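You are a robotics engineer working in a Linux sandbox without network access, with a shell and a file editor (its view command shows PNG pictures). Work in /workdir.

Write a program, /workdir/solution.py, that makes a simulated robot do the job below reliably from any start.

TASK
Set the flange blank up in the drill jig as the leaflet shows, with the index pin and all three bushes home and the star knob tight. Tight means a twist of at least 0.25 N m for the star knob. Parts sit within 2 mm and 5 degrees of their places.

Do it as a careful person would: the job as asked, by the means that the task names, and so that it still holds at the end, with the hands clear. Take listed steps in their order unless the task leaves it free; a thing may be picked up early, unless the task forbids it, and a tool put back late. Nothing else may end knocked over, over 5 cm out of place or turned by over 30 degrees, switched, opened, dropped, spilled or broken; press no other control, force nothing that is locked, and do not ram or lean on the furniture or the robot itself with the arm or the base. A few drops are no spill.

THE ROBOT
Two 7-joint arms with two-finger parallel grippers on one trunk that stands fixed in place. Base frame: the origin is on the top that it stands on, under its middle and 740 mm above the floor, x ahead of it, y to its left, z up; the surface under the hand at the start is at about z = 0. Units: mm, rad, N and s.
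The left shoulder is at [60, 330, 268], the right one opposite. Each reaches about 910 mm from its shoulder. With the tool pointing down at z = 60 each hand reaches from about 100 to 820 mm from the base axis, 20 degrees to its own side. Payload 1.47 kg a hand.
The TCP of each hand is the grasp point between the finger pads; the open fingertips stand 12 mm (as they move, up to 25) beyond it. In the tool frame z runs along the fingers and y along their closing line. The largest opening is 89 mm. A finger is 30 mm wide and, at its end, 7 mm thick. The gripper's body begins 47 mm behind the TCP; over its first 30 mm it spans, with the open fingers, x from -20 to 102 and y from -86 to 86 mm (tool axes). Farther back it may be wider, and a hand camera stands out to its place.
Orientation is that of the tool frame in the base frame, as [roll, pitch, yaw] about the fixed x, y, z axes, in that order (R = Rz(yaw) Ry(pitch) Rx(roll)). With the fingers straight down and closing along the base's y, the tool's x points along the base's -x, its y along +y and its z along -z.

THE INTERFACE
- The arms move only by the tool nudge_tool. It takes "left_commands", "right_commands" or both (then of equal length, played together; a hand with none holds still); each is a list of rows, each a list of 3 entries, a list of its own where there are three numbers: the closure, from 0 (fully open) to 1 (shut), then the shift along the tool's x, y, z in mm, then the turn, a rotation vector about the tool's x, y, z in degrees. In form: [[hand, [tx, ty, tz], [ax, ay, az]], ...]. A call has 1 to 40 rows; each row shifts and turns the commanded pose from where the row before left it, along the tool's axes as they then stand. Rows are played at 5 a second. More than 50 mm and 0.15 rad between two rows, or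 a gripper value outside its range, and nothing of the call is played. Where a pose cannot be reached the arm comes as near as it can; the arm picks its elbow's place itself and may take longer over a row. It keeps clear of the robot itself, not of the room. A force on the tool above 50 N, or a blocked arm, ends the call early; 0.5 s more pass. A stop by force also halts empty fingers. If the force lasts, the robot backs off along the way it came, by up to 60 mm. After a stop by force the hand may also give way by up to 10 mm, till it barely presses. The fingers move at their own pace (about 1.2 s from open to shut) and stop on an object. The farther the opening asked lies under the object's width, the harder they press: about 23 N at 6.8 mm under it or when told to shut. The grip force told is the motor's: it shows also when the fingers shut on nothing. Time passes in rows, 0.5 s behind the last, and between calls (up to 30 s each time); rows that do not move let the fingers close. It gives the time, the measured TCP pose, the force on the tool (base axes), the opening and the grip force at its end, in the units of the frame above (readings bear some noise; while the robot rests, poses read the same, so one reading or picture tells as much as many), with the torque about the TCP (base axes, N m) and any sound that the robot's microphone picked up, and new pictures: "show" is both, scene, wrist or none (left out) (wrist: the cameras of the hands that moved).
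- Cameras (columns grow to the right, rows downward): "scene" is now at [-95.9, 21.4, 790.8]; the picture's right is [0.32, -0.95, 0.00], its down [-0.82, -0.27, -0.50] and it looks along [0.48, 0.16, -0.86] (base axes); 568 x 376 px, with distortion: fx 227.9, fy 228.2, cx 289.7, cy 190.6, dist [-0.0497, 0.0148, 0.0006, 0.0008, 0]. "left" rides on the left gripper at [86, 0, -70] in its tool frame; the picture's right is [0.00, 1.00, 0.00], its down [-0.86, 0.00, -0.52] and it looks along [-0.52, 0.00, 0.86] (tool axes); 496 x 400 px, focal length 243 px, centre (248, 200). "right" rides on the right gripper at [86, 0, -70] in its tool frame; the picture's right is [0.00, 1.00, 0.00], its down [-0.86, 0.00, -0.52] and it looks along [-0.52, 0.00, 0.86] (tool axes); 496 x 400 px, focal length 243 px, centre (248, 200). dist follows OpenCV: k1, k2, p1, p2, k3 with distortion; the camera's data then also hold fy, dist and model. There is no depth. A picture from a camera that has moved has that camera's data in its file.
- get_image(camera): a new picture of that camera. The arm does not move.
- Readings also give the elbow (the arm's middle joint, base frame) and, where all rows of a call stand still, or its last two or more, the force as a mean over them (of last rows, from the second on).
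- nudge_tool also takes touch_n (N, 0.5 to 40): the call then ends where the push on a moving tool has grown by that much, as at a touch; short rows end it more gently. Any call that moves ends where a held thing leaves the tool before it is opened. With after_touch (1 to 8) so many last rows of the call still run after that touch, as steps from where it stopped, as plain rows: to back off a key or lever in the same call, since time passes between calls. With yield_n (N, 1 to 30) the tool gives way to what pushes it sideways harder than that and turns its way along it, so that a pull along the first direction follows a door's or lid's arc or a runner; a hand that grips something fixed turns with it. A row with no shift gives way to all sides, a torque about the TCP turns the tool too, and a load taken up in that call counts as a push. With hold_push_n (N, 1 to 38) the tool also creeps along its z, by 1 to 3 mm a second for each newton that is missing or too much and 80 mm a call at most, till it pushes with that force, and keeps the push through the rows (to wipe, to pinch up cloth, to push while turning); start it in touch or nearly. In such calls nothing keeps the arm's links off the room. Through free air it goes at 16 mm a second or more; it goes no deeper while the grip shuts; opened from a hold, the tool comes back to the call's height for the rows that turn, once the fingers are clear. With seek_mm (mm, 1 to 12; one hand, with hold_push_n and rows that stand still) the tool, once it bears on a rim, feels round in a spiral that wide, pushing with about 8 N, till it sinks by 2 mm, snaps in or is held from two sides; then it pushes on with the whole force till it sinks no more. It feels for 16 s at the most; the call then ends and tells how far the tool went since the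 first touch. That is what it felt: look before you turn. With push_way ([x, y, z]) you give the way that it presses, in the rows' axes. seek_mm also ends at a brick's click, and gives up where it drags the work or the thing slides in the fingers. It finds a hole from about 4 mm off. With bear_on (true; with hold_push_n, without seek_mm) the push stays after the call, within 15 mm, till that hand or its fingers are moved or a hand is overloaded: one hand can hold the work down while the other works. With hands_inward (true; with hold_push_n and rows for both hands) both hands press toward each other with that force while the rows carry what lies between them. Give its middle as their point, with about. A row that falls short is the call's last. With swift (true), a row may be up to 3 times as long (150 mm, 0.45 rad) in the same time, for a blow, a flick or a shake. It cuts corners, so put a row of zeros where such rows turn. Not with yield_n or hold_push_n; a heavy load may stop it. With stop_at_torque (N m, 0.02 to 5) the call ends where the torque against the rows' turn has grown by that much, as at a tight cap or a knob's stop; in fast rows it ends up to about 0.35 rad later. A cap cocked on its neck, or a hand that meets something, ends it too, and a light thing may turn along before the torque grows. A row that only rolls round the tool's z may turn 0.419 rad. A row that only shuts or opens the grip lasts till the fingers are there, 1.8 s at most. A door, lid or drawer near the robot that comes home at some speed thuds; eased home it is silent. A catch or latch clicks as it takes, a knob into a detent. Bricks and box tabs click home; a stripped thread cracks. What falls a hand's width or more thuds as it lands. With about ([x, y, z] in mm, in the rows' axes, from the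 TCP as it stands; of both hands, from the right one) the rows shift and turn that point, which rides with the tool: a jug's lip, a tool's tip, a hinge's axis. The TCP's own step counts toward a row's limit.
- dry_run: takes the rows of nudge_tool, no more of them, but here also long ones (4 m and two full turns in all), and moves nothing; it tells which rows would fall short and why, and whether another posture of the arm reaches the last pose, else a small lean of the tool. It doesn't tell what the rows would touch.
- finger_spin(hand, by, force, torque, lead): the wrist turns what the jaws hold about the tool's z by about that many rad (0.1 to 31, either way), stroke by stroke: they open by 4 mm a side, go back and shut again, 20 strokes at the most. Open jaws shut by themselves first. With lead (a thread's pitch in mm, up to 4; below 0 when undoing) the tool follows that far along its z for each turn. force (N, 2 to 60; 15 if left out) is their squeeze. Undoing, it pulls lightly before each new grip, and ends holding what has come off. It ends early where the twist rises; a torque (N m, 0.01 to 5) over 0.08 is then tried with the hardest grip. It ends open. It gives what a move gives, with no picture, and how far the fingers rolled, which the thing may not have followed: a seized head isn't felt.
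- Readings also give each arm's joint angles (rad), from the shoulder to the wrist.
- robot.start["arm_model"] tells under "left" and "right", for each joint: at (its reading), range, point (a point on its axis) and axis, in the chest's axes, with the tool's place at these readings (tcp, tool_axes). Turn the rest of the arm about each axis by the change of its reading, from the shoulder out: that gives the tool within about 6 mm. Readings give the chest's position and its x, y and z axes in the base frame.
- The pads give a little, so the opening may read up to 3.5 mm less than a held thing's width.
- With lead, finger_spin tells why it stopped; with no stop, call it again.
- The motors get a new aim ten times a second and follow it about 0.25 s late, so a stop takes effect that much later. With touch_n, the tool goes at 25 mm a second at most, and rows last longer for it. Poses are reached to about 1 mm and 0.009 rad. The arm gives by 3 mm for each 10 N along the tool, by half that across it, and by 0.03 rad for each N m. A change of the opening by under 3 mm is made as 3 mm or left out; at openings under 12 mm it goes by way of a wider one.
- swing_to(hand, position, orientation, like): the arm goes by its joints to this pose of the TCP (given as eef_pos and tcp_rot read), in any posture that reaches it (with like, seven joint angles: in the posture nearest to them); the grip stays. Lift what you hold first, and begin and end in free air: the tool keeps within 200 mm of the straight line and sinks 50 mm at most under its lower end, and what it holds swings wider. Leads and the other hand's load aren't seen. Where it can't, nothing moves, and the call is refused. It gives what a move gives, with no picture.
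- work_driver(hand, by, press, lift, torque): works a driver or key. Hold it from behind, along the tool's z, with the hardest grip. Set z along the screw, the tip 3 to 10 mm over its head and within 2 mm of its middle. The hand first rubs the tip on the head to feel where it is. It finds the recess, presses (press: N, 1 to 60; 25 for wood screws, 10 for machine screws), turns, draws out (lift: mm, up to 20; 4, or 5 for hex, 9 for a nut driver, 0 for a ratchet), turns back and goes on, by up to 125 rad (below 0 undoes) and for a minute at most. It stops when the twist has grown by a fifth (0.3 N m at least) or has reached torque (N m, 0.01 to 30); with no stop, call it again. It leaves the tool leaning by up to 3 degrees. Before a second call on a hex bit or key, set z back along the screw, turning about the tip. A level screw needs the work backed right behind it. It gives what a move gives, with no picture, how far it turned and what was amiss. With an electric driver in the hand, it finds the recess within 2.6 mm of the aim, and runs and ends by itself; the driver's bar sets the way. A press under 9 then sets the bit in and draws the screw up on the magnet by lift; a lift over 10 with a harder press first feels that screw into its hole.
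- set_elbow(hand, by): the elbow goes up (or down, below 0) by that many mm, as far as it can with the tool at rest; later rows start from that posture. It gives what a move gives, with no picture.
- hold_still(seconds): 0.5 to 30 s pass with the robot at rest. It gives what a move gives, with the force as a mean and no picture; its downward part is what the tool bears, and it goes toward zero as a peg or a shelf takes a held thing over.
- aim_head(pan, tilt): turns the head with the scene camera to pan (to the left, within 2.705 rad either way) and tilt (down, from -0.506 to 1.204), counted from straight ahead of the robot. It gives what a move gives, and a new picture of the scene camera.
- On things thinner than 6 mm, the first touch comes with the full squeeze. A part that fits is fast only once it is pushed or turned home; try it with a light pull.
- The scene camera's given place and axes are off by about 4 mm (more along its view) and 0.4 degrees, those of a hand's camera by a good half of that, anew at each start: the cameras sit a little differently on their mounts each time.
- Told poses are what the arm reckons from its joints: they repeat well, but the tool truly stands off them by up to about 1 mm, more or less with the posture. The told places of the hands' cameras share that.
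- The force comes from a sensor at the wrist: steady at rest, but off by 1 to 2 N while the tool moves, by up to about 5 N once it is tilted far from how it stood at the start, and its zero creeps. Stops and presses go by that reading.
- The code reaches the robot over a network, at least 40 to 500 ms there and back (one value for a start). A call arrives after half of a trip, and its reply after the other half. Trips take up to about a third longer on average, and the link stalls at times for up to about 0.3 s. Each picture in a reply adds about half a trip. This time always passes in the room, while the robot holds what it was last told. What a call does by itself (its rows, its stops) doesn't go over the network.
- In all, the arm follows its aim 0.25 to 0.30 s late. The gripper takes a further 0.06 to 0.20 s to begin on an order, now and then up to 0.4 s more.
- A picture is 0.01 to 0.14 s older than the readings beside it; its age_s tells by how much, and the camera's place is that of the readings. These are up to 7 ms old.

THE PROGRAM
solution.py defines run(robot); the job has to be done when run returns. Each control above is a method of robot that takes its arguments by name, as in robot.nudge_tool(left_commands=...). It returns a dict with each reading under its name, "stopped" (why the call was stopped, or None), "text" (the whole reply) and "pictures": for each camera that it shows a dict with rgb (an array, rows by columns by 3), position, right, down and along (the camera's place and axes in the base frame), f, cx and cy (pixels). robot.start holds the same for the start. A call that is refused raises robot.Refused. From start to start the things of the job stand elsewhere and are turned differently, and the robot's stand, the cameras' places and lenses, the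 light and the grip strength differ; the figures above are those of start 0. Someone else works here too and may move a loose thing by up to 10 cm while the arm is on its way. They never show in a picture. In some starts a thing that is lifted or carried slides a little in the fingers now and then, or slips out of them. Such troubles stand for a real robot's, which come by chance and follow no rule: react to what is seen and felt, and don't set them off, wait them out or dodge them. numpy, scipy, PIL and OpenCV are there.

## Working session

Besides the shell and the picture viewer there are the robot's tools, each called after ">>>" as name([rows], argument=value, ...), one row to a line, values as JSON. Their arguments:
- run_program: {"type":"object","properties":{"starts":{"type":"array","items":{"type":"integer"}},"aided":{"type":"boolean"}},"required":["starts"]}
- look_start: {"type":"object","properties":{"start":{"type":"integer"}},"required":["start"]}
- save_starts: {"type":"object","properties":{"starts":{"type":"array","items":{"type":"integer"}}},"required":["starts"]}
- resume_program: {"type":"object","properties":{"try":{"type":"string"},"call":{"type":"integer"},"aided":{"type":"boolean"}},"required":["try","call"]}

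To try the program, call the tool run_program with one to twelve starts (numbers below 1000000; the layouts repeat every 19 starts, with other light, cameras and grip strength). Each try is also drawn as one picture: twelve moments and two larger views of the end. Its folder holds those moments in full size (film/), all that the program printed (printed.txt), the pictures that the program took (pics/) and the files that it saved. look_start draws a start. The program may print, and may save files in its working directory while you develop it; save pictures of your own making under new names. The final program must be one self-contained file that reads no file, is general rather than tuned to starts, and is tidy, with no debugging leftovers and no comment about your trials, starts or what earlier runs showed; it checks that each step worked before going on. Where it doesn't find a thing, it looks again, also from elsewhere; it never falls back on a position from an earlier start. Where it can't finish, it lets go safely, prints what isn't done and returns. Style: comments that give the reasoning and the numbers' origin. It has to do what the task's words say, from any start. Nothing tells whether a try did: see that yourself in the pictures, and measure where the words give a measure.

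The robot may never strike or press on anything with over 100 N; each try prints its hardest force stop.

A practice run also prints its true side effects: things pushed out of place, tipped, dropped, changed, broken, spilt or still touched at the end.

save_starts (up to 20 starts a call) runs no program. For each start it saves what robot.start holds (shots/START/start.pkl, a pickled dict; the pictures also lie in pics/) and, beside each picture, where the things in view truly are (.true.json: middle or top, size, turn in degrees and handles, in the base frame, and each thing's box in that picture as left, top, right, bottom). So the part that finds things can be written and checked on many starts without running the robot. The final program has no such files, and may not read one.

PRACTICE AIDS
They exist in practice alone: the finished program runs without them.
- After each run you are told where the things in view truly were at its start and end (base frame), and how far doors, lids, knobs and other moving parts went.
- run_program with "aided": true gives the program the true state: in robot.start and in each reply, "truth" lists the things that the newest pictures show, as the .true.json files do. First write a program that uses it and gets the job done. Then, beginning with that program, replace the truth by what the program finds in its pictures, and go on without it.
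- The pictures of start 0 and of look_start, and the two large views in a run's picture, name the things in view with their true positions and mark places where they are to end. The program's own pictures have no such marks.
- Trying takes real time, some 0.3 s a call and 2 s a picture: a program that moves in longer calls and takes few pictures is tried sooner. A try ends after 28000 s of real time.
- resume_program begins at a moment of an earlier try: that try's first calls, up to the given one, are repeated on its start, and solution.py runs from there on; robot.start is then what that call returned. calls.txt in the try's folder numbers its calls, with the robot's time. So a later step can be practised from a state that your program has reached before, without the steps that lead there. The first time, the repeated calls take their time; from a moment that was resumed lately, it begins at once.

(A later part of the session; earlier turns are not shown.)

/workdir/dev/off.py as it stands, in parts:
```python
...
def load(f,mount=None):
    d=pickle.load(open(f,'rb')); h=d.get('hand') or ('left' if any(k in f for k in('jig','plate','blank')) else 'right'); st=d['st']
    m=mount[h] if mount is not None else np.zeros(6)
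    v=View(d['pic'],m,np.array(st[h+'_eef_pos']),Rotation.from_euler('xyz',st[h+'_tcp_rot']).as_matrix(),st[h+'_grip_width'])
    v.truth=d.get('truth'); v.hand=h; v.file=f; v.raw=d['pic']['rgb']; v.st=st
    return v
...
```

```bash
cd /workdir && cat src/6_job.py
```

```text
# ---------------------------------------------------------------------------------------------------------------------
# The job

# The leaflet's steps: the part, where its foot ends in the jig's frame, and the height at which the foot meets what
# guides it (spigot, hub, plate or stud). The knob's place is where it starts on the thread.
Step = namedtuple('Step', 'name place entry')
STEPS = [Step('flange blank', [0, 0, 26], 46), Step('jig plate', [0, 0, 36], 56), Step('index pin', [POST, 0, 22], 48),
         *[Step('drill bush', hole + 37 * UP, 48) for hole in BUSH_HOLES],
         Step('clamp washer', [0, 0, 62], 82), Step('star knob', [0, 0, 80], 82)]
KNOB_HOME = 71.0        # the top of the washer

# A grip takes the point at height `along` on the part's axis, `aside` along the tool's x and `depth` within the
# fingertips. The depths keep the fingers about 2 mm off the bench and off the part's shoulder.
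Grip = namedtuple('Grip', 'width along aside depth pitch', defaults=[0, 0, 0])
UPRIGHT = {'flange blank': Grip(36, 13), 'jig plate': Grip(48, 14.5), 'index pin': Grip(17.5, 28.5),
           'drill bush': Grip(20, 13, -2), 'clamp washer': Grip(46, 1.8), 'star knob': Grip(39.5, 13)}
LYING = {'index pin': Grip(17.5, 35, 0, 7), 'drill bush': Grip(20, 17, 0, 8), 'star knob': Grip(43, 21, 0, 12)}
# The hand clears the bench from a pitch of -60 to one of +30, which is just enough to stand a lying part up.
TO_STAND = {'index pin': Grip(17.5, 35, -10, 6.3, -60), 'drill bush': Grip(20, 17, -8, 4.5, -60),
            'star knob': Grip(43, 21, -1, 13, -60)}
# For a part that is upside down: a grip, and the pitch at which it is laid on its side.
TO_LAY = {'index pin': (Grip(17.5, 35, -8, 7), -60), 'drill bush': (Grip(20, 17, -8, 4), -60),
          'star knob': (Grip(22, 7, -11, 4, -60), 30)}

CARRY = 150.0           # TCP height at which every held part clears the stud (82) and the tin (70)
CAMERA = np.array([86.0, 0.0, -70.0])


def grip_pose(part, grip, yaw):
    return pose_with(part.place(grip.along * UP), [grip.aside, 0, fingertip(grip.width) - grip.depth], yaw, grip.pitch)


def upright_pitch(held):
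    """The pitch at which a held part stands upright."""
    return math.degrees(math.atan2(*-held.axes[[0, 2], 2]))


class Job:
    def __init__(self, robot):
        self.robot = robot
        self.arms = [Arm(robot, 'left'), Arm(robot, 'right')]
        self.bench = self.walls = self.jig = None
        self.done = 0           # steps
        self.loose = []         # the parts that are not in their seats, where they were last seen
        self.surveys = 0

    # ----- what stands where

    def seat(self, step):
        return Thing(step.name, self.jig.place(step.place), self.jig.axes)

    def assembly(self):
        return [self.jig] + [self.seat(step) for step in STEPS[:self.done]]

    def landmark(self):
        """The widest thing in the jig that lies open to view."""
        return self.assembly()[min(self.done, 2)]

    def follow(self, landmark):
        """Takes the jig's place from the landmark's. The seats of pin and bushes turn with the plate."""
        self.jig = Thing('jig', at_height(landmark.at, 0), landmark.axes)

    def obstacles(self, but=None):
        things = [thing for thing in self.assembly() + self.loose if thing is not but]
        return Obstacles(np.max([self.bench.clutter, self.bench.walls, *map(footprint, things)], axis=0))

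    def survey(self):
        """Photographs the whole bench from 400 mm up and finds the jig and all loose parts."""
        views = []
        shift = [(0, 0), (-40, 70), (15, -70)][self.surveys % 3]       # each time from other places
        self.surveys += 1
        for arm, outer, inner in zip(self.arms, (480, -330), (200, -60)):
            self.make_room(arm)
            for x, y, pitch in ((270, outer, -25), (445, outer, -10), (445, inner, -10), (270, inner, -25)):
                spot = np.array([x + shift[0], y + shift[1], 400])
                try:
                    arm.go(pose_with(spot, CAMERA, arm.facing(spot + [70, 0, 0], 25).yaw, pitch))
                except Setback:
                    pass        # a picture from where the hand got to serves as well
                views.append(arm.look())
        self.bench = Bench(views, [arm.foot for arm in self.arms])
        self.walls = Obstacles(self.bench.walls)
        if not self.jig:
            self.jig = next((jig for jig in self.bench.search('jig') if jig.match > 0.3), None)
            if not self.jig:
                raise Setback('the jig was not found')
        self.loose = []
        wanted = [step.name for step in STEPS[self.done:]]
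        for name in dict.fromkeys(wanted):
            found = self.bench.search(name, self.assembly() + self.loose)
            self.loose += [part for part in found[:wanted.count(name)] if part.match > 0.15]
        self.bench.forget(self.assembly() + self.loose)

    def calibrate(self, arm):
        """Finds how the camera really sits on the hand, from views of the jig at three yaws and two heights."""
        views = []
        for twist, z in ((40, 230), (40, 140), (130, 140), (220, 140)):
            pose = arm.facing(at_height(self.jig.at, z), twist)
            self.travel(arm, pose)
            views.append(arm.look())
        landmark = self.landmark()
        others = self.assembly()[self.done and min(self.done, 2) + 1 or 1:]
        landmark = fit_edges(landmark, views, np.eye(3)[:2], [UP], others, (8, 5, 3, 2, 1.5), calibrate=True)
        if landmark.match < 0.4:
            arm.mount[:] = 0
            raise Setback(f'the {arm.side} camera could not be calibrated')
        self.follow(landmark)

    # ----- getting about

    def parking(self, arm):
        return arm.facing([280, 620 * arm.sense, 320], 30)

    def make_room(self, arm):
        for other in self.arms:
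            if other is not arm and apart(other.aim.at, self.parking(other).at) > 30:
                self.travel(other, self.parking(other))

    def route(self, arm, goal):
        """Up to carrying height, across, and down; round the leaflet, the mast and the arm's foot if need be."""
        start, end = arm.aim.raised(CARRY), goal.raised(CARRY)
        if apart(start.at, end.at) < 10 and abs(arm.twist(start) - arm.twist(end)) < 10:
            return [goal]
        if not self.walls:
            return [start, end, goal]
        points = np.concatenate([hand_points(89), *([arm.held.outline()] if arm.held else [])])
        needed = min(20, *[self.walls.clearance(pose, points) - 3 for pose in (start, end)])
        reach = min(200, *[apart(pose.at, arm.foot) - 5 for pose in (start, end)])
        middle = arm.between(start, end, 0.5)
        spots = sorted(box_points([[200, -500, middle.at[2]], [500, 600, middle.at[2]]], 100),
                       key=lambda spot: apart(start.at, spot) + apart(spot, end.at))
        detours = [[arm.facing(spot, arm.twist(middle), middle.pitch)] for spot in spots[:16]]
        # The last resort turns the hand only at the point between.
        detours += [[arm.facing(spot, arm.twist(pose), pose.pitch) for pose in (start, end)] for spot in spots[:16]]
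        for detour in [[], *detours]:
            path = [start, *detour, end]
            if all(apart(pose.at, arm.foot) > reach and self.walls.clearance(pose, points) > needed
                   for pose in arm.steps(path, 48)[len(arm.steps([start], 48)):]):
                return path + [goal]
        raise Setback('there is no clear way')

    def travel(self, arm, goal):
        arm.go(*self.route(arm, goal))

    def can_reach(self, arm, pose):
        try:
            return arm.reaches(self.route(arm, pose))
        except Setback:
            return False

    # ----- taking a part

    def plan(self, part, grip, yaws, least=-1.0):
        """Chooses the arm, the pose and the opening for a grip: first for room round the hand, then for ease."""
        def effort(arm):
            distance = apart(part.at, arm.foot)
            return max(0, 240 - distance, distance - 560) + 60 * (apart(arm.aim.at, self.parking(arm).at) < 30)

        obstacles = self.obstacles(but=part)
        for arm in sorted(self.arms, key=effort):
            options = []
            for yaw in yaws:
                pose = grip_pose(part, grip, yaw)
                twists = [arm.twist(pose)]
                if part.name == 'jig plate':        # the grip also settles the hand's yaw in the jig
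                    twists.append(arm.twist(Pose(self.jig.at, yaw + self.jig.yaw - part.yaw)))
                if min(twists) < 25 or max(twists) > 335:
                    continue
                turning = np.abs(np.diff([arm.twist(arm.aim), *twists])).sum()
                for spare in (22, 12):
                    room = obstacles.clearance(pose, hand_points(grip.width + spare))
                    if room > least:
                        options.append((min(room, 12) + spare / 4 - turning / 100, pose, grip.width + spare))
            if options:
                self.make_room(arm)
            for _, pose, opening in sorted(options, key=lambda option: -option[0])[:12]:
                if self.can_reach(arm, pose):
                    return arm, pose, opening
        raise Setback(f'no hand can get at the {part.name}')

    def floors(self, part):
        """The heights on which a part at this place may rest."""
        heights = {0.0, max(round(part.outline()[:, 2].min()), 0.0)}
        for thing in self.assembly() + self.loose:
            if thing is not part:
                heights.add(float(AREA.read(footprint(thing, 3), part.middle)))
        return sorted(heights | ({21.0} if AREA.read(self.bench.wood, part.middle) else set()))

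    def sight(self, part, views, reach):
        """Finds the part anew in close views, and notes where it is, or that it is gone."""
        seen = recognise(part.name, part.middle, views, reach, self.floors(part))
        self.loose.remove(part)
        if seen.match < 0.2:
            raise Setback(f'the {part.name} is not where it was')
        if len(views) > 1 and seen.tilt < 45:
            fitted = fit_edges(seen, views, np.eye(3), [UP])
            seen = fitted if fitted.match > 0.3 else seen
        self.loose.append(seen)
        return seen

    def approach(self, part, grip, yaws, least=-1.0):
        """Goes to just above the part, looking at it twice on the way. Returns the arm and the part as now seen."""
        arm, pose, opening = self.plan(part, grip, yaws, least)
        if not arm.mount.any():
            self.calibrate(arm)
            arm, pose, opening = self.plan(part, grip, yaws, least)
        arm.closure = 1 - opening / 89
        self.travel(arm, pose.raised(CARRY))
        views = [arm.look()]
        seen = self.sight(part, views, 40)
        if apart(seen.middle, part.middle) < 12:
            lift = max(part.outline()[:, 2].max(), seen.outline()[:, 2].max()) + 42 - pose.at[2]
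            arm.go(pose.shifted(at_height(seen.middle - part.middle, lift)))
            views.append(arm.look())
            seen = self.sight(seen, views, 8)
        return arm, seen

    def pick(self, arm, part, grip):
        """Grips the part with the hand that is just above it, and lifts it a little."""
        yaw = arm.aim.yaw
        if 45 < part.tilt < 135:
            yaw += wrap(heading(part.axes[:, 2]) - yaw, 180)
        pose = grip_pose(part, grip, yaw)
        arm.go(pose._replace(at=at_height(pose.at, arm.aim.at[2] - 10)))
        if arm.feel(pose, 6) and arm.at[2] > pose.at[2] + 3:
            raise Setback(f'something is in the way of the fingers at the {part.name}')
        arm.grip(0)
        arm.take_stock()
        if not -5 < arm.opening - grip.width < 4.5:
            raise Setback(f'the fingers did not get the {part.name}')
        arm.held = part.relative(arm.at, arm.axes)
        arm.held.at[1] -= arm.held.place(grip.along * UP)[1]        # the jaws centre it
        self.loose.remove(part)

    def fetch(self, name):
        """Gets a part into a hand, upright. Returns that arm."""
        for _ in range(10):
            parts = [part for part in self.loose if part.name == name]
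            if not parts:
                self.survey()
                continue
            part = max(parts, key=lambda part: (part.tilt < 45, part.match))
            grip, yaws = UPRIGHT[name], range(0, 360, 15)
            if name == 'star knob':     # across its flats
                yaws = [part.yaw + angle for angle in range(0, 360, 60)]
            if part.tilt > 45 and name in LYING:
                self.turn_over(part)
                continue
            arm, seen = self.approach(part, grip, yaws)
            if apart(seen.middle, part.middle) < 12 and seen.tilt < 45:
                self.pick(arm, seen, grip)
                return arm
        raise Setback(f'the {name} could not be taken')

    def turn_over(self, part):
        """One move on the way from upside down to lying, to lying within the leaning hand's reach, to upright."""
        name, way = part.name, heading(part.axes[:, 2])
        if part.tilt > 135:
            moves = [(*TO_LAY[name], range(0, 360, 15), -1)]
        else:
            moves = [(TO_STAND[name], 30, [way], 5), (LYING[name], 0, [way, way + 180], -1)]
        for grip, pitch, yaws, least in moves:
            try:
                self.plan(part, grip, yaws, least)
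            except Setback:
                continue
            arm, seen = self.approach(part, grip, yaws, least)
            if apart(seen.middle, part.middle) < 12 and seen.axes[:, 2] @ part.axes[:, 2] > 0.9:
                self.pick(arm, seen, grip)
                self.set_down(arm, pitch)
            return
        raise Setback(f'no hand can get at the {name}')

    def set_down(self, arm, pitch):
        """Puts the held part on a free patch of the bench, from where it can be taken as it then lies."""
        held, obstacles = arm.held, self.obstacles()
        points = np.concatenate([hand_points(round(arm.opening) + 22), held.outline()])
        size = np.linalg.norm(held.outline() - held.middle, axis=1).max()
        spots = [spot for spot in box_points([[160, -480, 0], [600, 560, 0]], 40)
                 if AREA.read(obstacles.gaps, spot)[0] > size + 30 and 260 < apart(spot, arm.foot) < 600]
        for spot in sorted(spots, key=lambda spot: apart(spot, arm.at)):
            for twist in sorted(range(45, 316, 45), key=lambda twist: abs(twist - arm.twist(arm.aim))):
                pose = pose_with(spot, held.middle, arm.facing(spot, twist).yaw, pitch)
                pose = pose.shifted(-(points @ pose.axes[2] + pose.at[2]).min() * UP)
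                axes = pose.axes @ held.axes
                if axes[2, 2] > 0.7:
                    part, poses = rest(held.name, spot, 0, heading(axes[:, 0])), [pose]
                else:
                    part = rest(held.name, spot, 0, heading(axes[:, 2]), 90)
                    poses = [pose, grip_pose(part, TO_STAND[held.name], heading(axes[:, 2]))]
                if (all(obstacles.clearance(each, points) > 12 and 25 < arm.twist(each) < 335 for each in poses)
                        and all(self.can_reach(arm, each) for each in poses)):
                    self.travel(arm, pose.shifted(12 * UP))
                    arm.feel(pose.shifted(-4 * UP), 3)
                    self.let_go(arm)
                    self.loose.append(part)
                    return
        raise Setback(f'there is no room to put the {held.name} down')

    def let_go(self, arm):
        arm.held = None
        arm.grip(arm.opening + 16)
        arm.take_stock()
        arm.go(arm.aim.shifted(45 * UP), step=23)

    # ----- fitting a part

    def fitting(self, arm, step, yaw):
        """The pose in which the held part is in its seat."""
        return pose_with(self.seat(step).at, arm.held.at, yaw, upright_pitch(arm.held))

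    def fitting_yaw(self, arm, step):
        if step.name == 'jig plate':
            return self.jig.yaw - heading(Pose(UP, 0, upright_pitch(arm.held)).axes @ arm.held.axes[:, 0])
        if step.name == 'drill bush':       # the fingers go either side of the hole, clear of the collar
            yaws = [heading(self.seat(step).at - self.jig.at) + angle for angle in (180, 0)]
        else:
            yaws = range(0, 360, 15)
        obstacles, points = self.obstacles(), hand_points(UPRIGHT[step.name].width + 16)

        def merit(yaw):
            pose = self.fitting(arm, step, yaw)
            twist = arm.twist(pose)
            return (25 < twist < 335, min(obstacles.clearance(pose, points), 10) - abs(twist - arm.twist(arm.aim)) / 100)

        return max(yaws, key=merit)

    def check_grip(self, arm, view):
        """Sees whether the part has slid in the fingers."""
        part = arm.held.carried(view.tool_at, view.tool_axes)
        x, y, z = view.tool_axes.T
        fits = [fit_edges(part.moved(z * slide), [view], [x / 6, y, z], [z, y / 6]) for slide in (0, 4, 8)]
        best = max(fits, key=lambda fit: fit.match)
        if best.match > 0.4:
            arm.held = best.relative(view.tool_at, view.tool_axes)

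    def insert(self, arm, step):
        """Lowers the held part into its seat, and feels for the seat if it does not go in."""
        for _ in range(2):
            self.travel(arm, self.fitting(arm, step, self.fitting_yaw(arm, step)).raised(CARRY))
            view = arm.look()
            self.check_grip(arm, view)
            if self.done > 1:
                held = arm.held.carried(view.tool_at, view.tool_axes)
                plate = fit_edges(self.landmark(), [view], np.eye(3)[:2], [UP], self.assembly()[3:] + [held])
                if plate.match > 0.4:
                    self.follow(plate)
            pose = self.fitting(arm, step, self.fitting_yaw(arm, step) if step.name == 'jig plate' else arm.aim.yaw)
            way = step.entry + 5 - step.place[2]
            arm.go(pose.raised(CARRY), pose.shifted(way * UP), step=30, settle=True)
            arm.go(pose.shifted((way - 1) * UP))
            arm.push(8, 1 + way / 16)
            for _ in range(2):
                if arm.at[2] < pose.at[2] + 2:
                    return
                arm.push(8, 0.6, seek_mm=4)
            if arm.at[2] < pose.at[2] + 2:
                return
            arm.go(arm.aim.raised(CARRY), step=20)
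        raise Setback(f'the {step.name} does not go in')

    def check_seat(self, arm, step):
        """Looks whether the part, now let go, is in its seat."""
        seat = self.seat(step)
        seen = fit_edges(seat, [arm.look()], [UP, *np.eye(3)[:2] / 6], [UP], self.assembly())
        askew = abs(wrap(seen.yaw - seat.yaw)) if step.name == 'jig plate' else 0
        if seen.match < 0.3 or np.linalg.norm(seen.at - seat.at) > 2 or askew > 2:
            self.loose.append(seen if seen.match > 0.3 else seat)
            raise Setback(f'the {step.name} is not home')

    def tighten(self, arm, step):
        """Screws the knob down: 9 mm at a pitch of 1.5 mm, six turns."""
        arm.held = None
        for _ in range(5):
            stopped = arm.do('finger_spin', hand=arm.side, by=20, force=20, torque=0.5, lead=1.5)
            arm.take_stock()
            if stopped:
                break
        arm.closure = 1 - arm.opening / 89
        self.let_go(arm)
        self.check_seat(arm, step._replace(place=[0, 0, KNOB_HOME]))

    def recover(self):
        """Leaves both hands empty and off the bench."""
        for arm in self.arms:
            if arm.held and arm.opening > 8:
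                self.set_down(arm, upright_pitch(arm.held))
            arm.held = None
            if arm.aim.at[2] < CARRY - 5:
                self.let_go(arm)
                arm.go(arm.aim.raised(CARRY))

    def work(self):
        for arm in self.arms:
            arm.unfold(self.parking(arm))
        setbacks = 0
        while self.done < len(STEPS) and setbacks < 8:
            step = STEPS[self.done]
            try:
                self.recover()
                arm = self.fetch(step.name)
                self.insert(arm, step)
                if step.name == 'star knob':
                    self.tighten(arm, step)
                else:
                    self.let_go(arm)
                    self.check_seat(arm, step)
                self.done, setbacks = self.done + 1, 0
            except Setback as setback:
                print(setback)
                setbacks += 1


def run(robot):
    job = Job(robot)
    job.work()
    for arm in job.arms:
        job.travel(arm, job.parking(arm))
    for step in STEPS[job.done:]:
        print(f'Not done: the {step.name} is not fitted.')
```

```bash
cd /workdir && cat dev/debug.py dev/build.sh dev/lg.sh dev/off.py dev/x1.py dev/t_edge.py; ls runs; ls runs/013_start41 | head -20
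```

```text
# ======================================= development only =======================================
import pickle, sys, time, traceback
LOG = open('log.txt', 'w'); DEPTH = [0]; LAST = {'clock': 0, 'truth': None}
def f1(a, n=1): return '[' + ' '.join(f'{x:.{n}f}' for x in np.ravel(a)) + ']'
def short(o):
    if isinstance(o, Thing):
        return f"<{o.name.split()[-1]} {f1(o.at)} y{(o.yaw if not 45 < o.tilt < 135 else heading(o.axes[:, 2])):.1f} t{o.tilt:.1f} m{o.match:.2f}>"
    if isinstance(o, Pose): return f'P({f1(o.at)} y{wrap(o.yaw):.0f} p{o.pitch:.0f})'
    if isinstance(o, Arm): return o.side[0].upper()
    if isinstance(o, Step): return o.name.split()[-1]
    if isinstance(o, View): return f'v{o.number}'
    if isinstance(o, (Job, range, Grip)): return ''
    if isinstance(o, (list, tuple)): return '(' + ' '.join(short(x) for x in o[:8]) + ')'
    if isinstance(o, np.ndarray): return f1(o) if o.size < 7 else '#'
    if isinstance(o, float): return f'{o:.1f}'
    return str(o)
def log(*a): LOG.write(f"{LAST['clock']:6.1f} " + ' ' * DEPTH[0] + ' '.join(map(str, a)) + '\n'); LOG.flush()
def traced(owner, name, after=None, quiet=False):
    fn = getattr(owner, name)
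    def wrapper(*a, **k):
        if not quiet: log('>', name, *[short(x) for x in a])
        DEPTH[0] += 1; t = time.process_time()
        try: r = fn(*a, **k)
        except Setback as e:
            if not getattr(e, 'told', 0): log('!!', name, e); e.told = 1
            raise
        finally: DEPTH[0] -= 1
        dt = time.process_time() - t
        if r is not None or after: log('=', name, short(r) if r is not None else '', after(*a) if after else '', f'cpu{dt:.1f}' if dt > 0.7 else '')
        return r
    setattr(owner, name, wrapper)
_do = Arm.do
def do(self, control, **o):
    r = _do(self, control, **o); rep = self.reply; LAST['clock'] = rep['clock']
    if 'show' not in o:
        opts = {k: v for k, v in o.items() if k in ('touch_n', 'hold_push_n', 'seek_mm', 'by', 'torque')}
        extra = [f'{k}={v}' for k, v in rep.items() if 'since the first' in k or 'rolled' in k or 'sound' in k or 'heard' in k or 'micro' in k]
        log('.', short(self), control[:5], len(o.get(self.side + '_commands', [])), opts or '', f1(self.at), f'w{self.opening}', 'F' + f1(rep[self.side + '_force']),
            'J' + f1(rep[self.side + '_joint angles']), *extra, '| STOP ' + r[:230] if r else '')
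    return r
Arm.do = do
_look = Arm.look; COUNT = [0]
def look(self):
    v = _look(self); COUNT[0] += 1; v.number = COUNT[0]; rep = self.reply; LAST['truth'] = rep.get('truth')
    pickle.dump({'pic': rep['pictures'][self.side], 'hand': self.side, 'mount': self.mount.copy(), 'held': self.held and (self.held.name, self.held.at, self.held.axes),
                 'st': {k: x for k, x in rep.items() if k not in ('pictures', 'truth')}, 'truth': rep.get('truth')}, open(f'v{v.number:03d}.pkl', 'wb'))
    log('. look', short(v), short(self), short(self.aim))
    return v
Arm.look = look
def truth_near(name, at):
    c = [t for t in LAST['truth'] or [] if t['name'] == name]
    if not c: return ''
    t = min(c, key=lambda t: apart(t['centre'], at)); return f"TRUE {f1(t['centre'], 0)} y{t['yaw']} t{t['tilt']}"
_fit = fit_edges
def fit_edges(thing, views, *a, **k):
    r = _fit(thing, views, *a, **k)
    log('  fit', short(views), short(r), 'moved', f1((r.at - thing.at) @ (views[0].tool_axes if len(views) == 1 else np.eye(3))))
    return r
for _n in ('fetch', 'insert', 'turn_over', 'set_down', 'tighten', 'pick'): traced(Job, _n)
traced(Job, 'plan', quiet=True)
traced(Job, 'survey', lambda j: short([j.jig]) + ' '.join(short(p) for p in j.loose))
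traced(Job, 'calibrate', lambda j, a: f1(a.mount, 2) + short(j.jig))
traced(Job, 'sight', lambda j, p, *a: truth_near(p.name, p.at), quiet=True)
traced(Job, 'check_grip', lambda j, a, v: short(a.held) + f' pitch {upright_pitch(a.held):.1f} tcp {f1(a.at)} ' + truth_near(a.held.name, a.at), quiet=True)
traced(Job, 'check_seat', lambda j, a, s: truth_near(s.name, j.seat(s).at), quiet=True)
_run = run
def run(robot):
    try: _run(robot)
    except Exception: log(traceback.format_exc()); raise
    log('END'); print('clock', LAST['clock'])
#!/bin/bash
# build.sh [extra files]: concatenates the sources into solution.py
cd /workdir && cat src/[0-9]*.py "$@" > solution.py && python3 -m py_compile solution.py && wc -l solution.py
#!/bin/bash
# lg.sh run from to [pattern]: log lines between two clock times
awk -v a=$2 -v b=$3 '$1>=a && $1<=b' /workdir/runs/$1/log.txt | sed 's/ J\[[^]]*\]//; s/the [a-z]* tool went since the first touch//; s/nudge //; s/hold_push_n/push/; s/seek_mm/seek/; s/  */ /g' | grep -E "${4:-.}" | cut -c1-${W:-170}
import sys,glob,pickle,time
sys.path.insert(0,'/workdir/dev')
for f in sorted(glob.glob('/workdir/src/[0-9]*.py')): exec(compile(open(f).read(),f,'exec'))
from mont import mont
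def load(f,mount=None):
    d=pickle.load(open(f,'rb')); h=d.get('hand') or ('left' if any(k in f for k in('jig','plate','blank')) else 'right'); st=d['st']
    m=mount[h] if mount is not None else np.zeros(6)
    v=View(d['pic'],m,np.array(st[h+'_eef_pos']),Rotation.from_euler('xyz',st[h+'_tcp_rot']).as_matrix(),st[h+'_grip_width'])
    v.truth=d.get('truth'); v.hand=h; v.file=f; v.raw=d['pic']['rgb']; v.st=st
    return v
PAL=np.array([(60,140,60),(255,255,255),(130,110,100),(0,0,0),(255,60,0),(0,0,255),(0,220,255),(60,120,170)],np.uint8)
def labimg(v):
    im=PAL[v.labels].copy(); im[~v.clear]=(im[~v.clear]*.5+[120,0,120]).astype(np.uint8); return im
def overlay(v,things,centre,half=45,k=4):
    u=np.rint(v.project(np.array(centre,float))).astype(int); x0,y0=u-half
    im=cv2.warpAffine(v.raw[...,::-1],np.array([[k,0,(0.5-x0)*k-.5],[0,k,(0.5-y0)*k-.5]]),(2*half*k,2*half*k),flags=cv2.INTER_CUBIC)
    im=(255*(im/255.)**.75).astype(np.uint8)
    for t,mode in things:
        if mode=='edges':
            loc,px,n,_=trace_edges(v,t,1.5,())
            for p in v.project(t.place(loc)): cv2.circle(im,(int((p[0]+.5-x0)*k),int((p[1]+.5-y0)*k)),1,(255,0,255),-1)
        else:
            for p in v.project(t.outline()): cv2.circle(im,(int((p[0]+.5-x0)*k),int((p[1]+.5-y0)*k)),1,(0,255,255),-1)
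    return im
np.set_printoptions(suppress=True,precision=2,linewidth=200)
def lv(run,n):
    f=f'/workdir/runs/{run}/v{n:03d}.pkl'; d=pickle.load(open(f,'rb')); v=load(f,{d['hand']:d['mount'].copy()}); v.held=d['held'] and Thing(*d['held']); v.number=n
    return v
def true_thing(v,name,near):
    t=min([t for t in v.truth if t['name']==name],key=lambda t:apart(t['centre'],near)); h=SHAPES[name].height
    A=turn('z',t['yaw']); return Thing(name,np.array(t['centre'],float)-[0,0,h/2]-(16.5*A[:,0] if name=='jig plate' else 0),A)


def run(robot):
    import re
    job = Job(robot); L, R = job.arms
    for arm in job.arms: arm.unfold(job.parking(arm))
    OUT = open('exp.txt', 'w')
    def scan(a, xy, pitches=(0,), z=37.0):
        for pitch in pitches:
            out = []
            for tw in range(30, 331, 30):
                p = a.facing([*xy, z], tw, pitch); mid = a.facing(a.foot + (p.at - a.foot) * [1, 1, 0] / apart(p.at, a.foot) * 400 + [0, 0, 150], tw, pitch)
                poses = a.steps([mid], 48)[::-4][::-1]
                keep, keep_ax = a.aim, a.aim_axes
                tail = [a.between(mid, p.raised(150), 0.5), p.raised(150), p.raised(90), p]
                t = robot.dry_run(**{a.side + '_commands': a.rows(poses + tail)})['text']
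                m = re.search(r'short: row ([\d, ]+) \(row \d+: (.*?);', t)
                if not m: out.append('ok')
                else:
                    rows = [int(x) - len(poses) for x in m.group(1).split(',')]; why = m.group(2)
                    out.append(('O' if 'other' in why else 'B' if 'body' in why else 'J' + ''.join(re.findall(r'\d', why.split('at its')[0])) if 'joint' in why else why[:12]) + ':' + ''.join(str(max(r, 0)) for r in rows if r >= 0))
            print(a.side[0], xy, pitch, ' '.join(out), file=OUT, flush=True)
    for xy in ((192, 288), (191, 328), (208, 255), (256, 339)): scan(L, xy, (0, -20, 20))
    for xy in ((133, -236), (197, -336), (213, -402), (112, -18)): scan(R, xy, (0, -20))
    for park in ((280, 620, 320), (60, 680, 320), (-120, 630, 320), (420, 420, 420), (120, 800, 320)):
        try: L.unfold(L.facing(park, 30))
        except robot.Refused as e: print('refused', park, e, file=OUT); continue
        print('park', park, L.reply['left_joint angles'], file=OUT)
        for xy in ((192, 288), (191, 328), (208, 255)): scan(R, xy)
    OUT.close()
exec(open('/workdir/dev/off.py').read())
import collections
res=collections.defaultdict(list)
for r in sys.argv[1:]:
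  for f in sorted(glob.glob(f'/workdir/runs/{r}/v*.pkl')):
    v=lv(r,int(f[-7:-4]))
    if not v.mount.any() or not v.truth: continue
    for t in v.truth:
        if t['name'] not in SHAPES or t['tilt']>2 or apart(t['centre'],v.tool_at)>45: continue
        g=true_thing(v,t['name'],t['centre']); inhand=g.at[2]>85
        if not inhand: g.at[2]=min([0,26,36,22,36.7,62,71],key=lambda z:abs(z-g.at[2]))
        if t['name']=='flange blank' and any(u['name']=='jig plate' and apart(u['centre'],t['centre'])<30 for u in v.truth): continue
        oth=[true_thing(v,u['name'],u['centre']) for u in v.truth if u is not t and u['name'] in SHAPES and u['tilt']<2]
        e=fit_edges(g,[v],np.eye(3)[:2],[UP],oth,(6,3,1.5))
        if e.match<0.3: print('low',r,v.number,t['name'],'%.2f'%e.match); continue
        dist=np.linalg.norm(v.camera()[0]-e.middle); key=(t['name'],'hand' if inhand else 'near' if dist<165 else 'far','jig' if 1<g.at[2]<85 else '')
        row=[e.match]
        for ed in e.shape.edges:
            sub=Thing(e.name,e.at,e.axes); sub.shape=e.shape._replace(edges=[ed])
            loc,px,n,c=trace_edges(v,sub,2,oth)
            row.append(np.median(((px-v.project(e.place(loc)))*n).sum(1))*dist/243 if len(loc)>3 else np.nan)
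        res[key].append(row)
import warnings; warnings.simplefilter('ignore')
for k in sorted(res): a=np.array(res[k]); print(*k,len(a),'match %.2f min %.2f'%(a[:,0].mean(),a[:,0].min()),'out mm',np.nanmean(a[:,1:],0))
002_start1
003_start1
004_start1
005_start1
007_start13
008_start12
009_start12
010_start0
010_start17
011_start0
011_start21
011_start22
011_start23
011_start30
011_start36
013_start41
013_start43
014_start43
015_start43
calls.txt
film
film.png
log.txt
pics
printed.txt
solution.py
v001.pkl
v002.pkl
v003.pkl
v004.pkl
v005.pkl
v006.pkl
v007.pkl
v008.pkl
v009.pkl
v010.pkl
v011.pkl
v012.pkl
v013.pkl
```

View /workdir/start0/pics/000_scene.png

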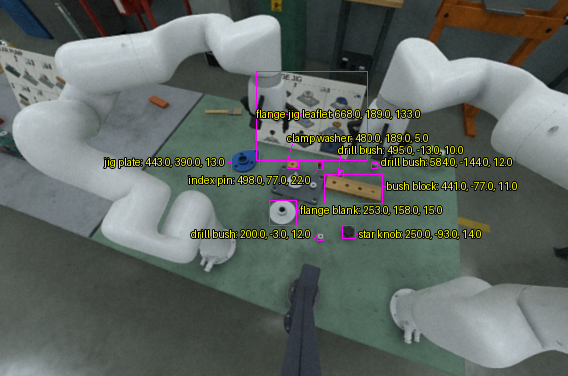

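```bash
cd /workdir && W=200 dev/lg.sh 013_start41 0 900 'insert|push|!!|check_' | head -120
```

```text
 64.4 > insert R blank
 67.5 = check_grip <blank [0.4 -0.7 39.2] y-6.7 t179.5 m0.00> pitch 0.4 tcp [390.3 50.0 149.5] TRUE [389 50 124] y110.0 t0 
 73.7 . R 13 {'push': 8} [391.0 50.1 66.4] w35.6 F[-0.4 -0.6 6.4] 
 77.4 = check_seat TRUE [390 50 41] y110.0 t0 
 115.1 > insert L plate
 123.1 = check_grip <plate [0.8 -1.8 37.0] y-66.3 t179.8 m0.00> pitch 0.2 tcp [391.3 49.1 150.6] TRUE [389 32 127] y-93.0 t0 
 129.3 . L 13 {'push': 8} [391.6 49.9 72.0] w47.7 F[-0.3 -0.5 4.9] 
 133.2 = check_seat TRUE [389 34 49] y-93.0 t0 
 147.6 > insert L pin
 150.4 = check_grip <pin [-1.6 -0.2 54.8] y-77.8 t178.9 m0.00> pitch 1.0 tcp [386.2 -25.3 149.8] TRUE [386 -25 121] y-177.0 t0 
 156.9 . L 15 {'push': 8} [388.3 -28.1 97.6] w18.0 F[-2.9 3.2 8.8] 
 161.7 . L 3 {'push': 8, 'seek': 4} [388.6 -23.8 75.0] w18.0 F[0.6 0.3 1.1] =[0.3, 4.3, -22.4] | STOP stopped in row 3 (left hand): it sank and bears again, or is held from two sides; the commanded po
 165.0 !! check_seat the index pin is not home
 203.8 > insert L pin
 205.9 = check_grip <pin [-1.5 0.2 55.5] y-78.9 t178.6 m0.00> pitch 1.4 tcp [387.1 -25.3 149.5] TRUE [387 -25 120] y-177.0 t0 
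 212.4 . L 15 {'push': 8} [391.2 -27.8 97.7] w18.0 F[-1.5 2.7 6.9] 
 217.3 . L 3 {'push': 8, 'seek': 4} [389.8 -23.9 74.1] w18.0 F[-0.1 0.5 1.0] =[-1.5, 3.7, -23.8] | STOP stopped in row 3 (left hand): it sank and bears again, or is held from two sides; the commanded 
 220.4 = check_seat TRUE [390 -24 44] y-177.0 t0 
 229.3 !! sight the drill bush is not where it was
 243.4 > insert L bush
 247.5 = check_grip <bush [-2.8 -0.5 38.7] y-36.0 t179.1 m0.00> pitch 0.9 tcp [389.4 84.8 150.6] TRUE [389 90 124] y64.0 t0 
 253.1 . L 10 {'push': 8} [392.4 83.0 87.6] w20.1 F[-1.5 1.3 8.1] 
 261.0 . L 3 {'push': 8, 'seek': 4} [385.7 91.2 85.8] w20.1 F[-2.6 -2.4 10.0] =[-6.7, 8.3, -1.7] 
 278.0 . L 3 {'push': 8, 'seek': 4} [386.0 90.9 85.5] w20.1 F[1.4 1.1 5.8] =[0.3, -0.3, -0.3] 
 281.4 = check_grip <bush [-2.4 -0.3 37.7] y-35.7 t178.4 m0.00> pitch 1.6 tcp [390.1 84.3 146.4] TRUE [390 89 120] y65.0 t0 
 287.0 . L 10 {'push': 8} [391.0 83.0 88.1] w20.1 F[-3.8 3.6 15.9] 
 287.9 . L 3 {'push': 8, 'seek': 4} [390.3 82.6 87.9] w20.1 F[0.1 0.0 -0.3] =[-0.6, -0.4, 0.0] | STOP stopped in row 2 (left hand): the force on the tool passed its limit at 50 N (the readings are fro
 305.2 . L 3 {'push': 8, 'seek': 4} [391.5 96.1 84.5] w20.1 F[-2.8 -0.6 8.3] =[-0.7, 14.3, -3.2] 
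 306.8 !! insert the drill bush does not go in
 327.8 > insert L bush
 329.4 !! insert the drill bush slipped out of the fingers
 339.4 > insert L bush
 342.7 = check_grip <bush [-1.9 -0.1 38.1] y-120.3 t180.0 m0.00> pitch 0.0 tcp [391.1 84.4 149.2] TRUE [390 87 124] y121.0 t0 
 348.2 . L 10 {'push': 8} [391.9 84.5 87.5] w20.1 F[-2.1 2.1 10.3] 
 365.1 . L 3 {'push': 8, 'seek': 4} [388.9 88.1 82.4] w20.1 F[-1.7 -8.7 8.0] =[-2.7, 3.6, -4.9] 
 372.8 . L 3 {'push': 8, 'seek': 4} [388.9 85.3 76.2] w20.1 F[0.7 -0.2 1.5] =[-0.1, -2.8, -6.3] | STOP stopped in row 3 (left hand): it sank and bears again, or is held from two sides; the commanded p
 376.1 = check_seat TRUE [390 89 48] y122.0 t0 
 426.2 > insert R bush
 429.2 = check_grip <bush [-1.6 0.7 37.5] y179.4 t179.4 m0.00> pitch 0.6 tcp [423.4 30.7 150.5] TRUE [425 30 125] y112.0 t1 
 434.8 . R 10 {'push': 8} [422.2 32.0 83.4] w20.1 F[-4.6 -3.2 7.5] 
 444.4 . R 3 {'push': 8, 'seek': 4} [420.6 30.2 77.6] w20.1 F[-0.5 0.4 -0.5] =[-1.4, -1.6, -5.9] | STOP stopped in row 3 (right hand): it sank and bears again, or is held from two sides; the commanded
 455.4 . R 3 {'push': 8, 'seek': 4} [421.7 31.3 73.6] w20.1 F[-1.1 -0.3 -0.7] =[0.9, 1.0, -3.9] | STOP stopped in row 3 (right hand): it sank and bears again, or is held from two sides; the commanded 
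 458.9 !! check_seat the drill bush is not home
 471.4 > insert R bush
 473.6 = check_grip <bush [-1.5 0.6 38.4] y149.7 t179.1 m0.00> pitch 0.9 tcp [422.3 31.6 150.1] TRUE [424 31 123] y112.0 t1 
 479.2 . R 10 {'push': 8} [421.7 31.9 80.0] w20.1 F[-1.3 0.1 -1.2] 
 487.6 . R 3 {'push': 8, 'seek': 4} [422.2 30.6 75.0] w20.1 F[-1.3 0.2 -1.0] =[0.4, -1.3, -0.1] | STOP stopped in row 3 (right hand): it sank and bears again, or is held from two sides; the commanded 
 491.2 !! check_seat the drill bush is not home
 505.2 > insert R bush
 507.2 = check_grip <bush [-1.6 0.5 37.7] y150.2 t179.4 m0.00> pitch 0.6 tcp [421.6 32.8 150.0] TRUE [424 32 123] y113.0 t0 
 513.0 . R 10 {'push': 8} [422.1 31.9 84.3] w20.1 F[-4.5 -2.7 7.3] 
 520.4 . R 3 {'push': 8, 'seek': 4} [421.1 29.8 77.5] w20.1 F[-1.1 0.4 -0.8] =[-1.3, -1.9, -6.7] | STOP stopped in row 3 (right hand): it sank and bears again, or is held from two sides; the commanded
 537.7 . R 3 {'push': 8, 'seek': 4} [421.5 30.8 73.9] w20.1 F[4.1 -0.2 0.8] =[0.5, 0.9, -3.3] 
 541.4 !! check_seat the drill bush is not home
 553.6 > insert R bush
 557.2 = check_grip <bush [-0.6 0.8 38.2] y150.2 t178.8 m0.00> pitch 1.2 tcp [422.8 31.7 149.4] TRUE [424 31 122] y113.0 t0 
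 562.7 . R 10 {'push': 8} [421.9 31.7 85.2] w20.1 F[-4.5 -1.0 6.6] 
 568.0 . R 3 {'push': 8, 'seek': 4} [421.5 31.8 75.7] w20.1 F[0.0 -0.1 -0.4] =[-0.3, -0.1, -9.5] | STOP stopped in row 3 (right hand): it sank and bears again, or is held from two sides; the commanded
 571.3 !! check_seat the drill bush is not home
 584.0 > insert R bush
 586.0 = check_grip <bush [-0.8 0.6 36.9] y150.1 t179.4 m0.00> pitch 0.6 tcp [421.6 32.2 150.2] TRUE [424 31 123] y113.0 t0 
 591.7 . R 10 {'push': 8} [422.9 32.0 84.7] w20.1 F[-4.6 -3.0 7.4] 
 594.5 . R 3 {'push': 8, 'seek': 4} [421.4 30.9 74.5] w20.1 F[-0.7 -0.4 0.2] =[-1.2, -1.2, -10.1] | STOP stopped in row 3 (right hand): it sank and bears again, or is held from two sides; the commande
 597.8 = check_seat TRUE [423 30 48] y114.0 t0 
 600.3 !! plan no hand can get at the drill bush
 645.8 !! set_down the drill bush slipped out of the fingers
 695.8 > insert R bush
 703.0 = check_grip <bush [-1.3 -0.5 39.9] y-150.1 t179.2 m0.00> pitch 0.7 tcp [357.4 31.6 149.6] TRUE [356 31 122] y-78.0 t0 
 708.5 . R 10 {'push': 8} [358.0 31.8 76.2] w20.1 F[-2.3 -3.0 7.2] 
 712.3 !! check_seat the drill bush is not home
 724.5 > insert R bush
 726.5 = check_grip <bush [-1.4 -0.4 39.2] y23.5 t178.8 m0.00> pitch 1.2 tcp [357.2 31.4 150.9] TRUE [355 30 123] y-78.0 t1 
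 732.2 . R 10 {'push': 8} [359.3 32.1 85.2] w20.1 F[-3.0 -2.9 7.1] 
 736.2 . R 3 {'push': 8, 'seek': 4} [358.6 31.6 76.0] w20.1 F[-0.3 -0.7 -0.1] =[-0.9, -0.6, -9.3] | STOP stopped in row 3 (right hand): it sank and bears again, or is held from two sides; the commande
 739.5 = check_seat TRUE [356 31 48] y-77.0 t0 
 751.9 > insert R washer
 755.6 = check_grip <washer [-2.6 -0.2 27.9] y-23.0 t179.9 m0.00> pitch -0.0 tcp [391.1 50.4 149.8] TRUE [389 50 128] y-92.0 t0 
 761.8 . R 13 {'push': 8} [393.4 51.8 104.9] w45.9 F[-1.2 -3.8 6.6] 
 765.3 . R 3 {'push': 8, 'seek': 4} [391.5 50.3 88.4] w45.9 F[-1.1 -0.5 0.1] =[-1.7, -1.6, -16.6] | STOP stopped in row 3 (right hand): it sank and bears again, or is held from two sides; the commande
 768.6 = check_seat TRUE [390 50 67] y-93.0 t0 
 789.8 !! pick the fingers did not get the star knob
 802.7 !! pick the fingers did not get the star knob
 818.7 !! pick the fingers did not get the star knob
 833.8 !! pick the fingers did not get the star knob
 848.7 !! pick the fingers did not get the star knob
 862.1 !! pick the fingers did not get the star knob
 875.1 !! pick the fingers did not get the star knob
 889.9 !! pick the fingers did not get the star knob
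```

```bash
cd /workdir && cat runs/015_start43/exp.txt | cut -c1-150; cat dev/lay.py; python3 dev/lay.py 2>&1 | head -40 | cut -c1-220
```

```text
l (192, 288) 0 B:234 B:34 B:234 J24:34 J24:34 J24:34 J24:34 B:34 B:234 J24:34 B:234
l (192, 288) -20 ok ok B:234 B:234 J24:234 J24:234 J24:234 B:234 B:234 ok ok
l (192, 288) 20 J24:234 B:234 B:234 ok ok ok ok ok B:234 B:234 J47:234
l (191, 328) 0 B:234 B:34 B:234 B:34 J24:34 J24:34 J24:34 B:34 B:234 B:34 B:234
l (191, 328) -20 B:4 B:34 B:234 B:234 J24:234 J24:234 J24:234 B:234 B:234 B:34 B:34
l (191, 328) 20 J24:234 B:234 B:234 B:34 ok ok ok B:34 B:234 B:234 J47:234
l (208, 255) 0 J24:4 J24:4 J24:4 J24:4 J24:4 J24:4 J24:4 J24:4 J24:4 J24:4 J47:34
l (208, 255) -20 ok ok ok J24:34 J24:234 J24:234 J24:234 J24:34 B:4 ok ok
l (208, 255) 20 J24:234 J24:34 ok ok ok ok ok ok ok J24:34 J47:234
l (256, 339) 0 ok ok ok ok ok ok ok ok ok ok ok
l (256, 339) -20 ok ok ok B:4 J24:34 J24:234 J24:34 J4:4 ok ok ok
l (256, 339) 20 J24:34 J4:4 ok ok ok ok ok ok ok B:4 J47:234
r (133, -236) 0 B:234 B:234 B:234 B:234 B:234 B:234 B:34 B:234 B:234 B:234 B:234
r (133, -236) -20 B:234 B:34 B:234 B:234 J24:234 J24:234 J24:234 B:234 B:234 B:34 B:234
r (197, -336) 0 B:234 J24:34 B:234 J24:34 J24:34 J24:34 J24:34 J24:34 B:234 J24:34 B:234
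r (197, -336) -20 ok ok B:234 B:234 J24:234 J24:234 J24:234 B:234 B:234 ok ok
r (213, -402) 0 ok J24:4 J24:4 ok J24:4 J24:4 ok J24:4 J24:4 J24:4 J47:34
r (213, -402) -20 ok ok ok J24:34 J24:234 J24:234 J24:34 J24:34 ok ok ok
r (112, -18) 0 ok ok B:4 ok ok ok ok ok ok ok ok
r (112, -18) -20 ok ok ok ok ok ok B:4 ok ok ok ok
park (280, 620, 320) [-0.824, -0.391, -0.08, 2.161, -0.033, 1.372, -2.59]
r (192, 288) 0 O:234 O:1234 O:234 O:1234 O:1234 O:234 O:1234 O:1234 O:234 O:1234 O:1234
r (191, 328) 0 O:1234 O:1234 O:1234 O:1234 O:1234 O:1234 O:1234 O:1234 O:1234 O:1234 O:1234
r (208, 255) 0 O:234 O:234 O:234 O:1234 O:1234 O:234 O:234 O:234 O:234 O:234 O:234
park (60, 680, 320) [-1.497, -0.443, -0.056, 2.201, -0.024, 1.379, -2.594]
r (192, 288) 0 O:234 O:234 O:234 O:234 O:234 O:234 O:234 O:234 O:234 O:234 O:234
r (191, 328) 0 O:1234 O:1234 O:1234 O:1234 O:1234 O:1234 O:1234 O:1234 O:1234 O:1234 O:1234
r (208, 255) 0 O:234 O:234 O:234 O:234 O:234 O:234 O:234 O:234 O:234 O:234 O:234
park (-120, 630, 320) [-2.019, -0.442, -0.073, 2.201, -0.03, 1.382, -2.585]
r (192, 288) 0 O:234 O:234 O:234 O:234 O:234 O:234 O:234 O:234 O:234 O:234 O:234
r (191, 328) 0 O:234 B:234 O:234 O:234 O:234 O:234 O:234 O:234 O:234 O:234 O:234
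r (208, 255) 0 O:234 O:234 O:234 O:234 O:234 O:234 O:234 O:234 O:234 O:234 O:234
park (420, 420, 420) [-0.019, -0.316, -0.176, 1.801, -0.054, 1.655, -2.56]
r (192, 288) 0 O:234 O:234 O:1234 O:1234 ok O:234 O:234 ok ok ok ok
r (191, 328) 0 O:234 B:234 O:1234 O:1234 O:234 O:234 O:234 ok ok ok O:234
r (208, 255) 0 ok ok O:234 O:234 ok ok ok ok ok ok ok
park (120, 800, 320) [-1.314, -0.023, -0.126, 1.805, -0.002, 1.356, -2.615]
r (192, 288) 0 O:234 O:234 O:234 O:234 O:1234 O:234 O:234 O:234 O:234 O:234 O:234
r (191, 328) 0 O:234 B:234 O:234 O:1234 O:1234 O:1234 O:234 O:234 O:234 O:234 O:234
r (208, 255) 0 O:234 O:234 O:234 O:234 O:234 O:234 O:234 O:234 O:234 O:234 O:234
import json,pickle,sys
for s in map(int,sys.argv[1:]):
    th={}
    for c in ['scene','left','right']:
        for t in json.load(open(f'shots/{s}/pics/000_{c}.true.json'))['things']:
            k=(t['name'],tuple(t['centre']))
            if k not in th: th[k]=[t,'']
            th[k][1]+=c[0]
    d=pickle.load(open(f'shots/{s}/start.pkl','rb'))
    print('---',s,s%19,d['left_eef_pos'],d['right_eef_pos'],d.get('head pan, tilt'),d['pictures']['scene']['position'], d['pictures']['left']['f'])
    print('  '+'; '.join(f"{t['name'].split()[-1]} {int(t['centre'][0])},{int(t['centre'][1])},{int(t['centre'][2])}"+(f" y{int(t['yaw'])}" if t['tilt'] or t['name'] in('jig plate','bush block','flange jig leaflet') else '')+(f" TILT{t['tilt']}" if t['tilt'] else '') for k,(t,c) in sorted(th.items())))
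```

```bash
cd /workdir && python3 - <<'E'
import json,pickle,math,glob
for s in sorted(int(p.split('/')[1]) for p in glob.glob('shots/*')):
    th={}
    for c in ['scene','left','right']:
        for t in json.load(open(f'shots/{s}/pics/000_{c}.true.json'))['things']: th[(t['name'],tuple(t['centre']))]=t
    d=pickle.load(open(f'shots/{s}/start.pkl','rb'))
    feet=[d['arm_model'][k]['point'][0] for k in('left','right')]
    out=[]
    for (n,c),t in th.items():
        r=[math.hypot(c[0]-f[0],c[1]-f[1]) for f in feet]
        if (min(r)<225 or min(r)>600 or math.hypot(c[0],c[1])<170) and 'leaflet' not in n: out.append(f"{n.split()[-1]} {int(c[0])},{int(c[1])} r{min(r):.0f}")
    print(s%19,s,len(th),'; '.join(out))
E
```

```text
0 0 10 
1 1 10 blank 208,255 r166
2 2 10 pin 213,-402 r169
3 3 10 
4 4 11 blank 228,294 r172; knob 112,-18 r316
5 5 9 blank 192,288 r139
6 6 10 blank 212,231 r181; knob 133,-236 r119
7 7 11 blank 195,187 r197; tin 650,-480 r609
8 8 11 bush 187,204 r179
9 9 10 blank 118,189 r152; bush 111,97 r239
10 10 7 blank 131,95 r245; plate 229,407 r186
11 11 10 knob 247,281 r193
12 12 10 
13 13 10 blank 256,339 r196; washer 197,-336 r137
14 14 10 blank 191,328 r131
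15 15 10 washer 201,-202 r190
16 16 8 
17 17 10 
18 18 10 blank 211,195 r203; knob 200,-258 r157
0 19 10 
1 20 10 blank 208,255 r166
5 24 10 blank 192,288 r139; bush 145,174 r178
10 29 11 blank 131,95 r245; plate 229,407 r186; knob 90,-204 r130
11 30 11 knob 247,281 r193; brush 638,675 r673
16 35 10 
17 36 10 
0 38 10 
5 43 11 blank 192,288 r139; bush 145,174 r178
10 48 8 blank 131,95 r245; plate 229,407 r186; knob 90,-204 r130
16 54 10 
17 55 11 tin 700,-330 r640
```

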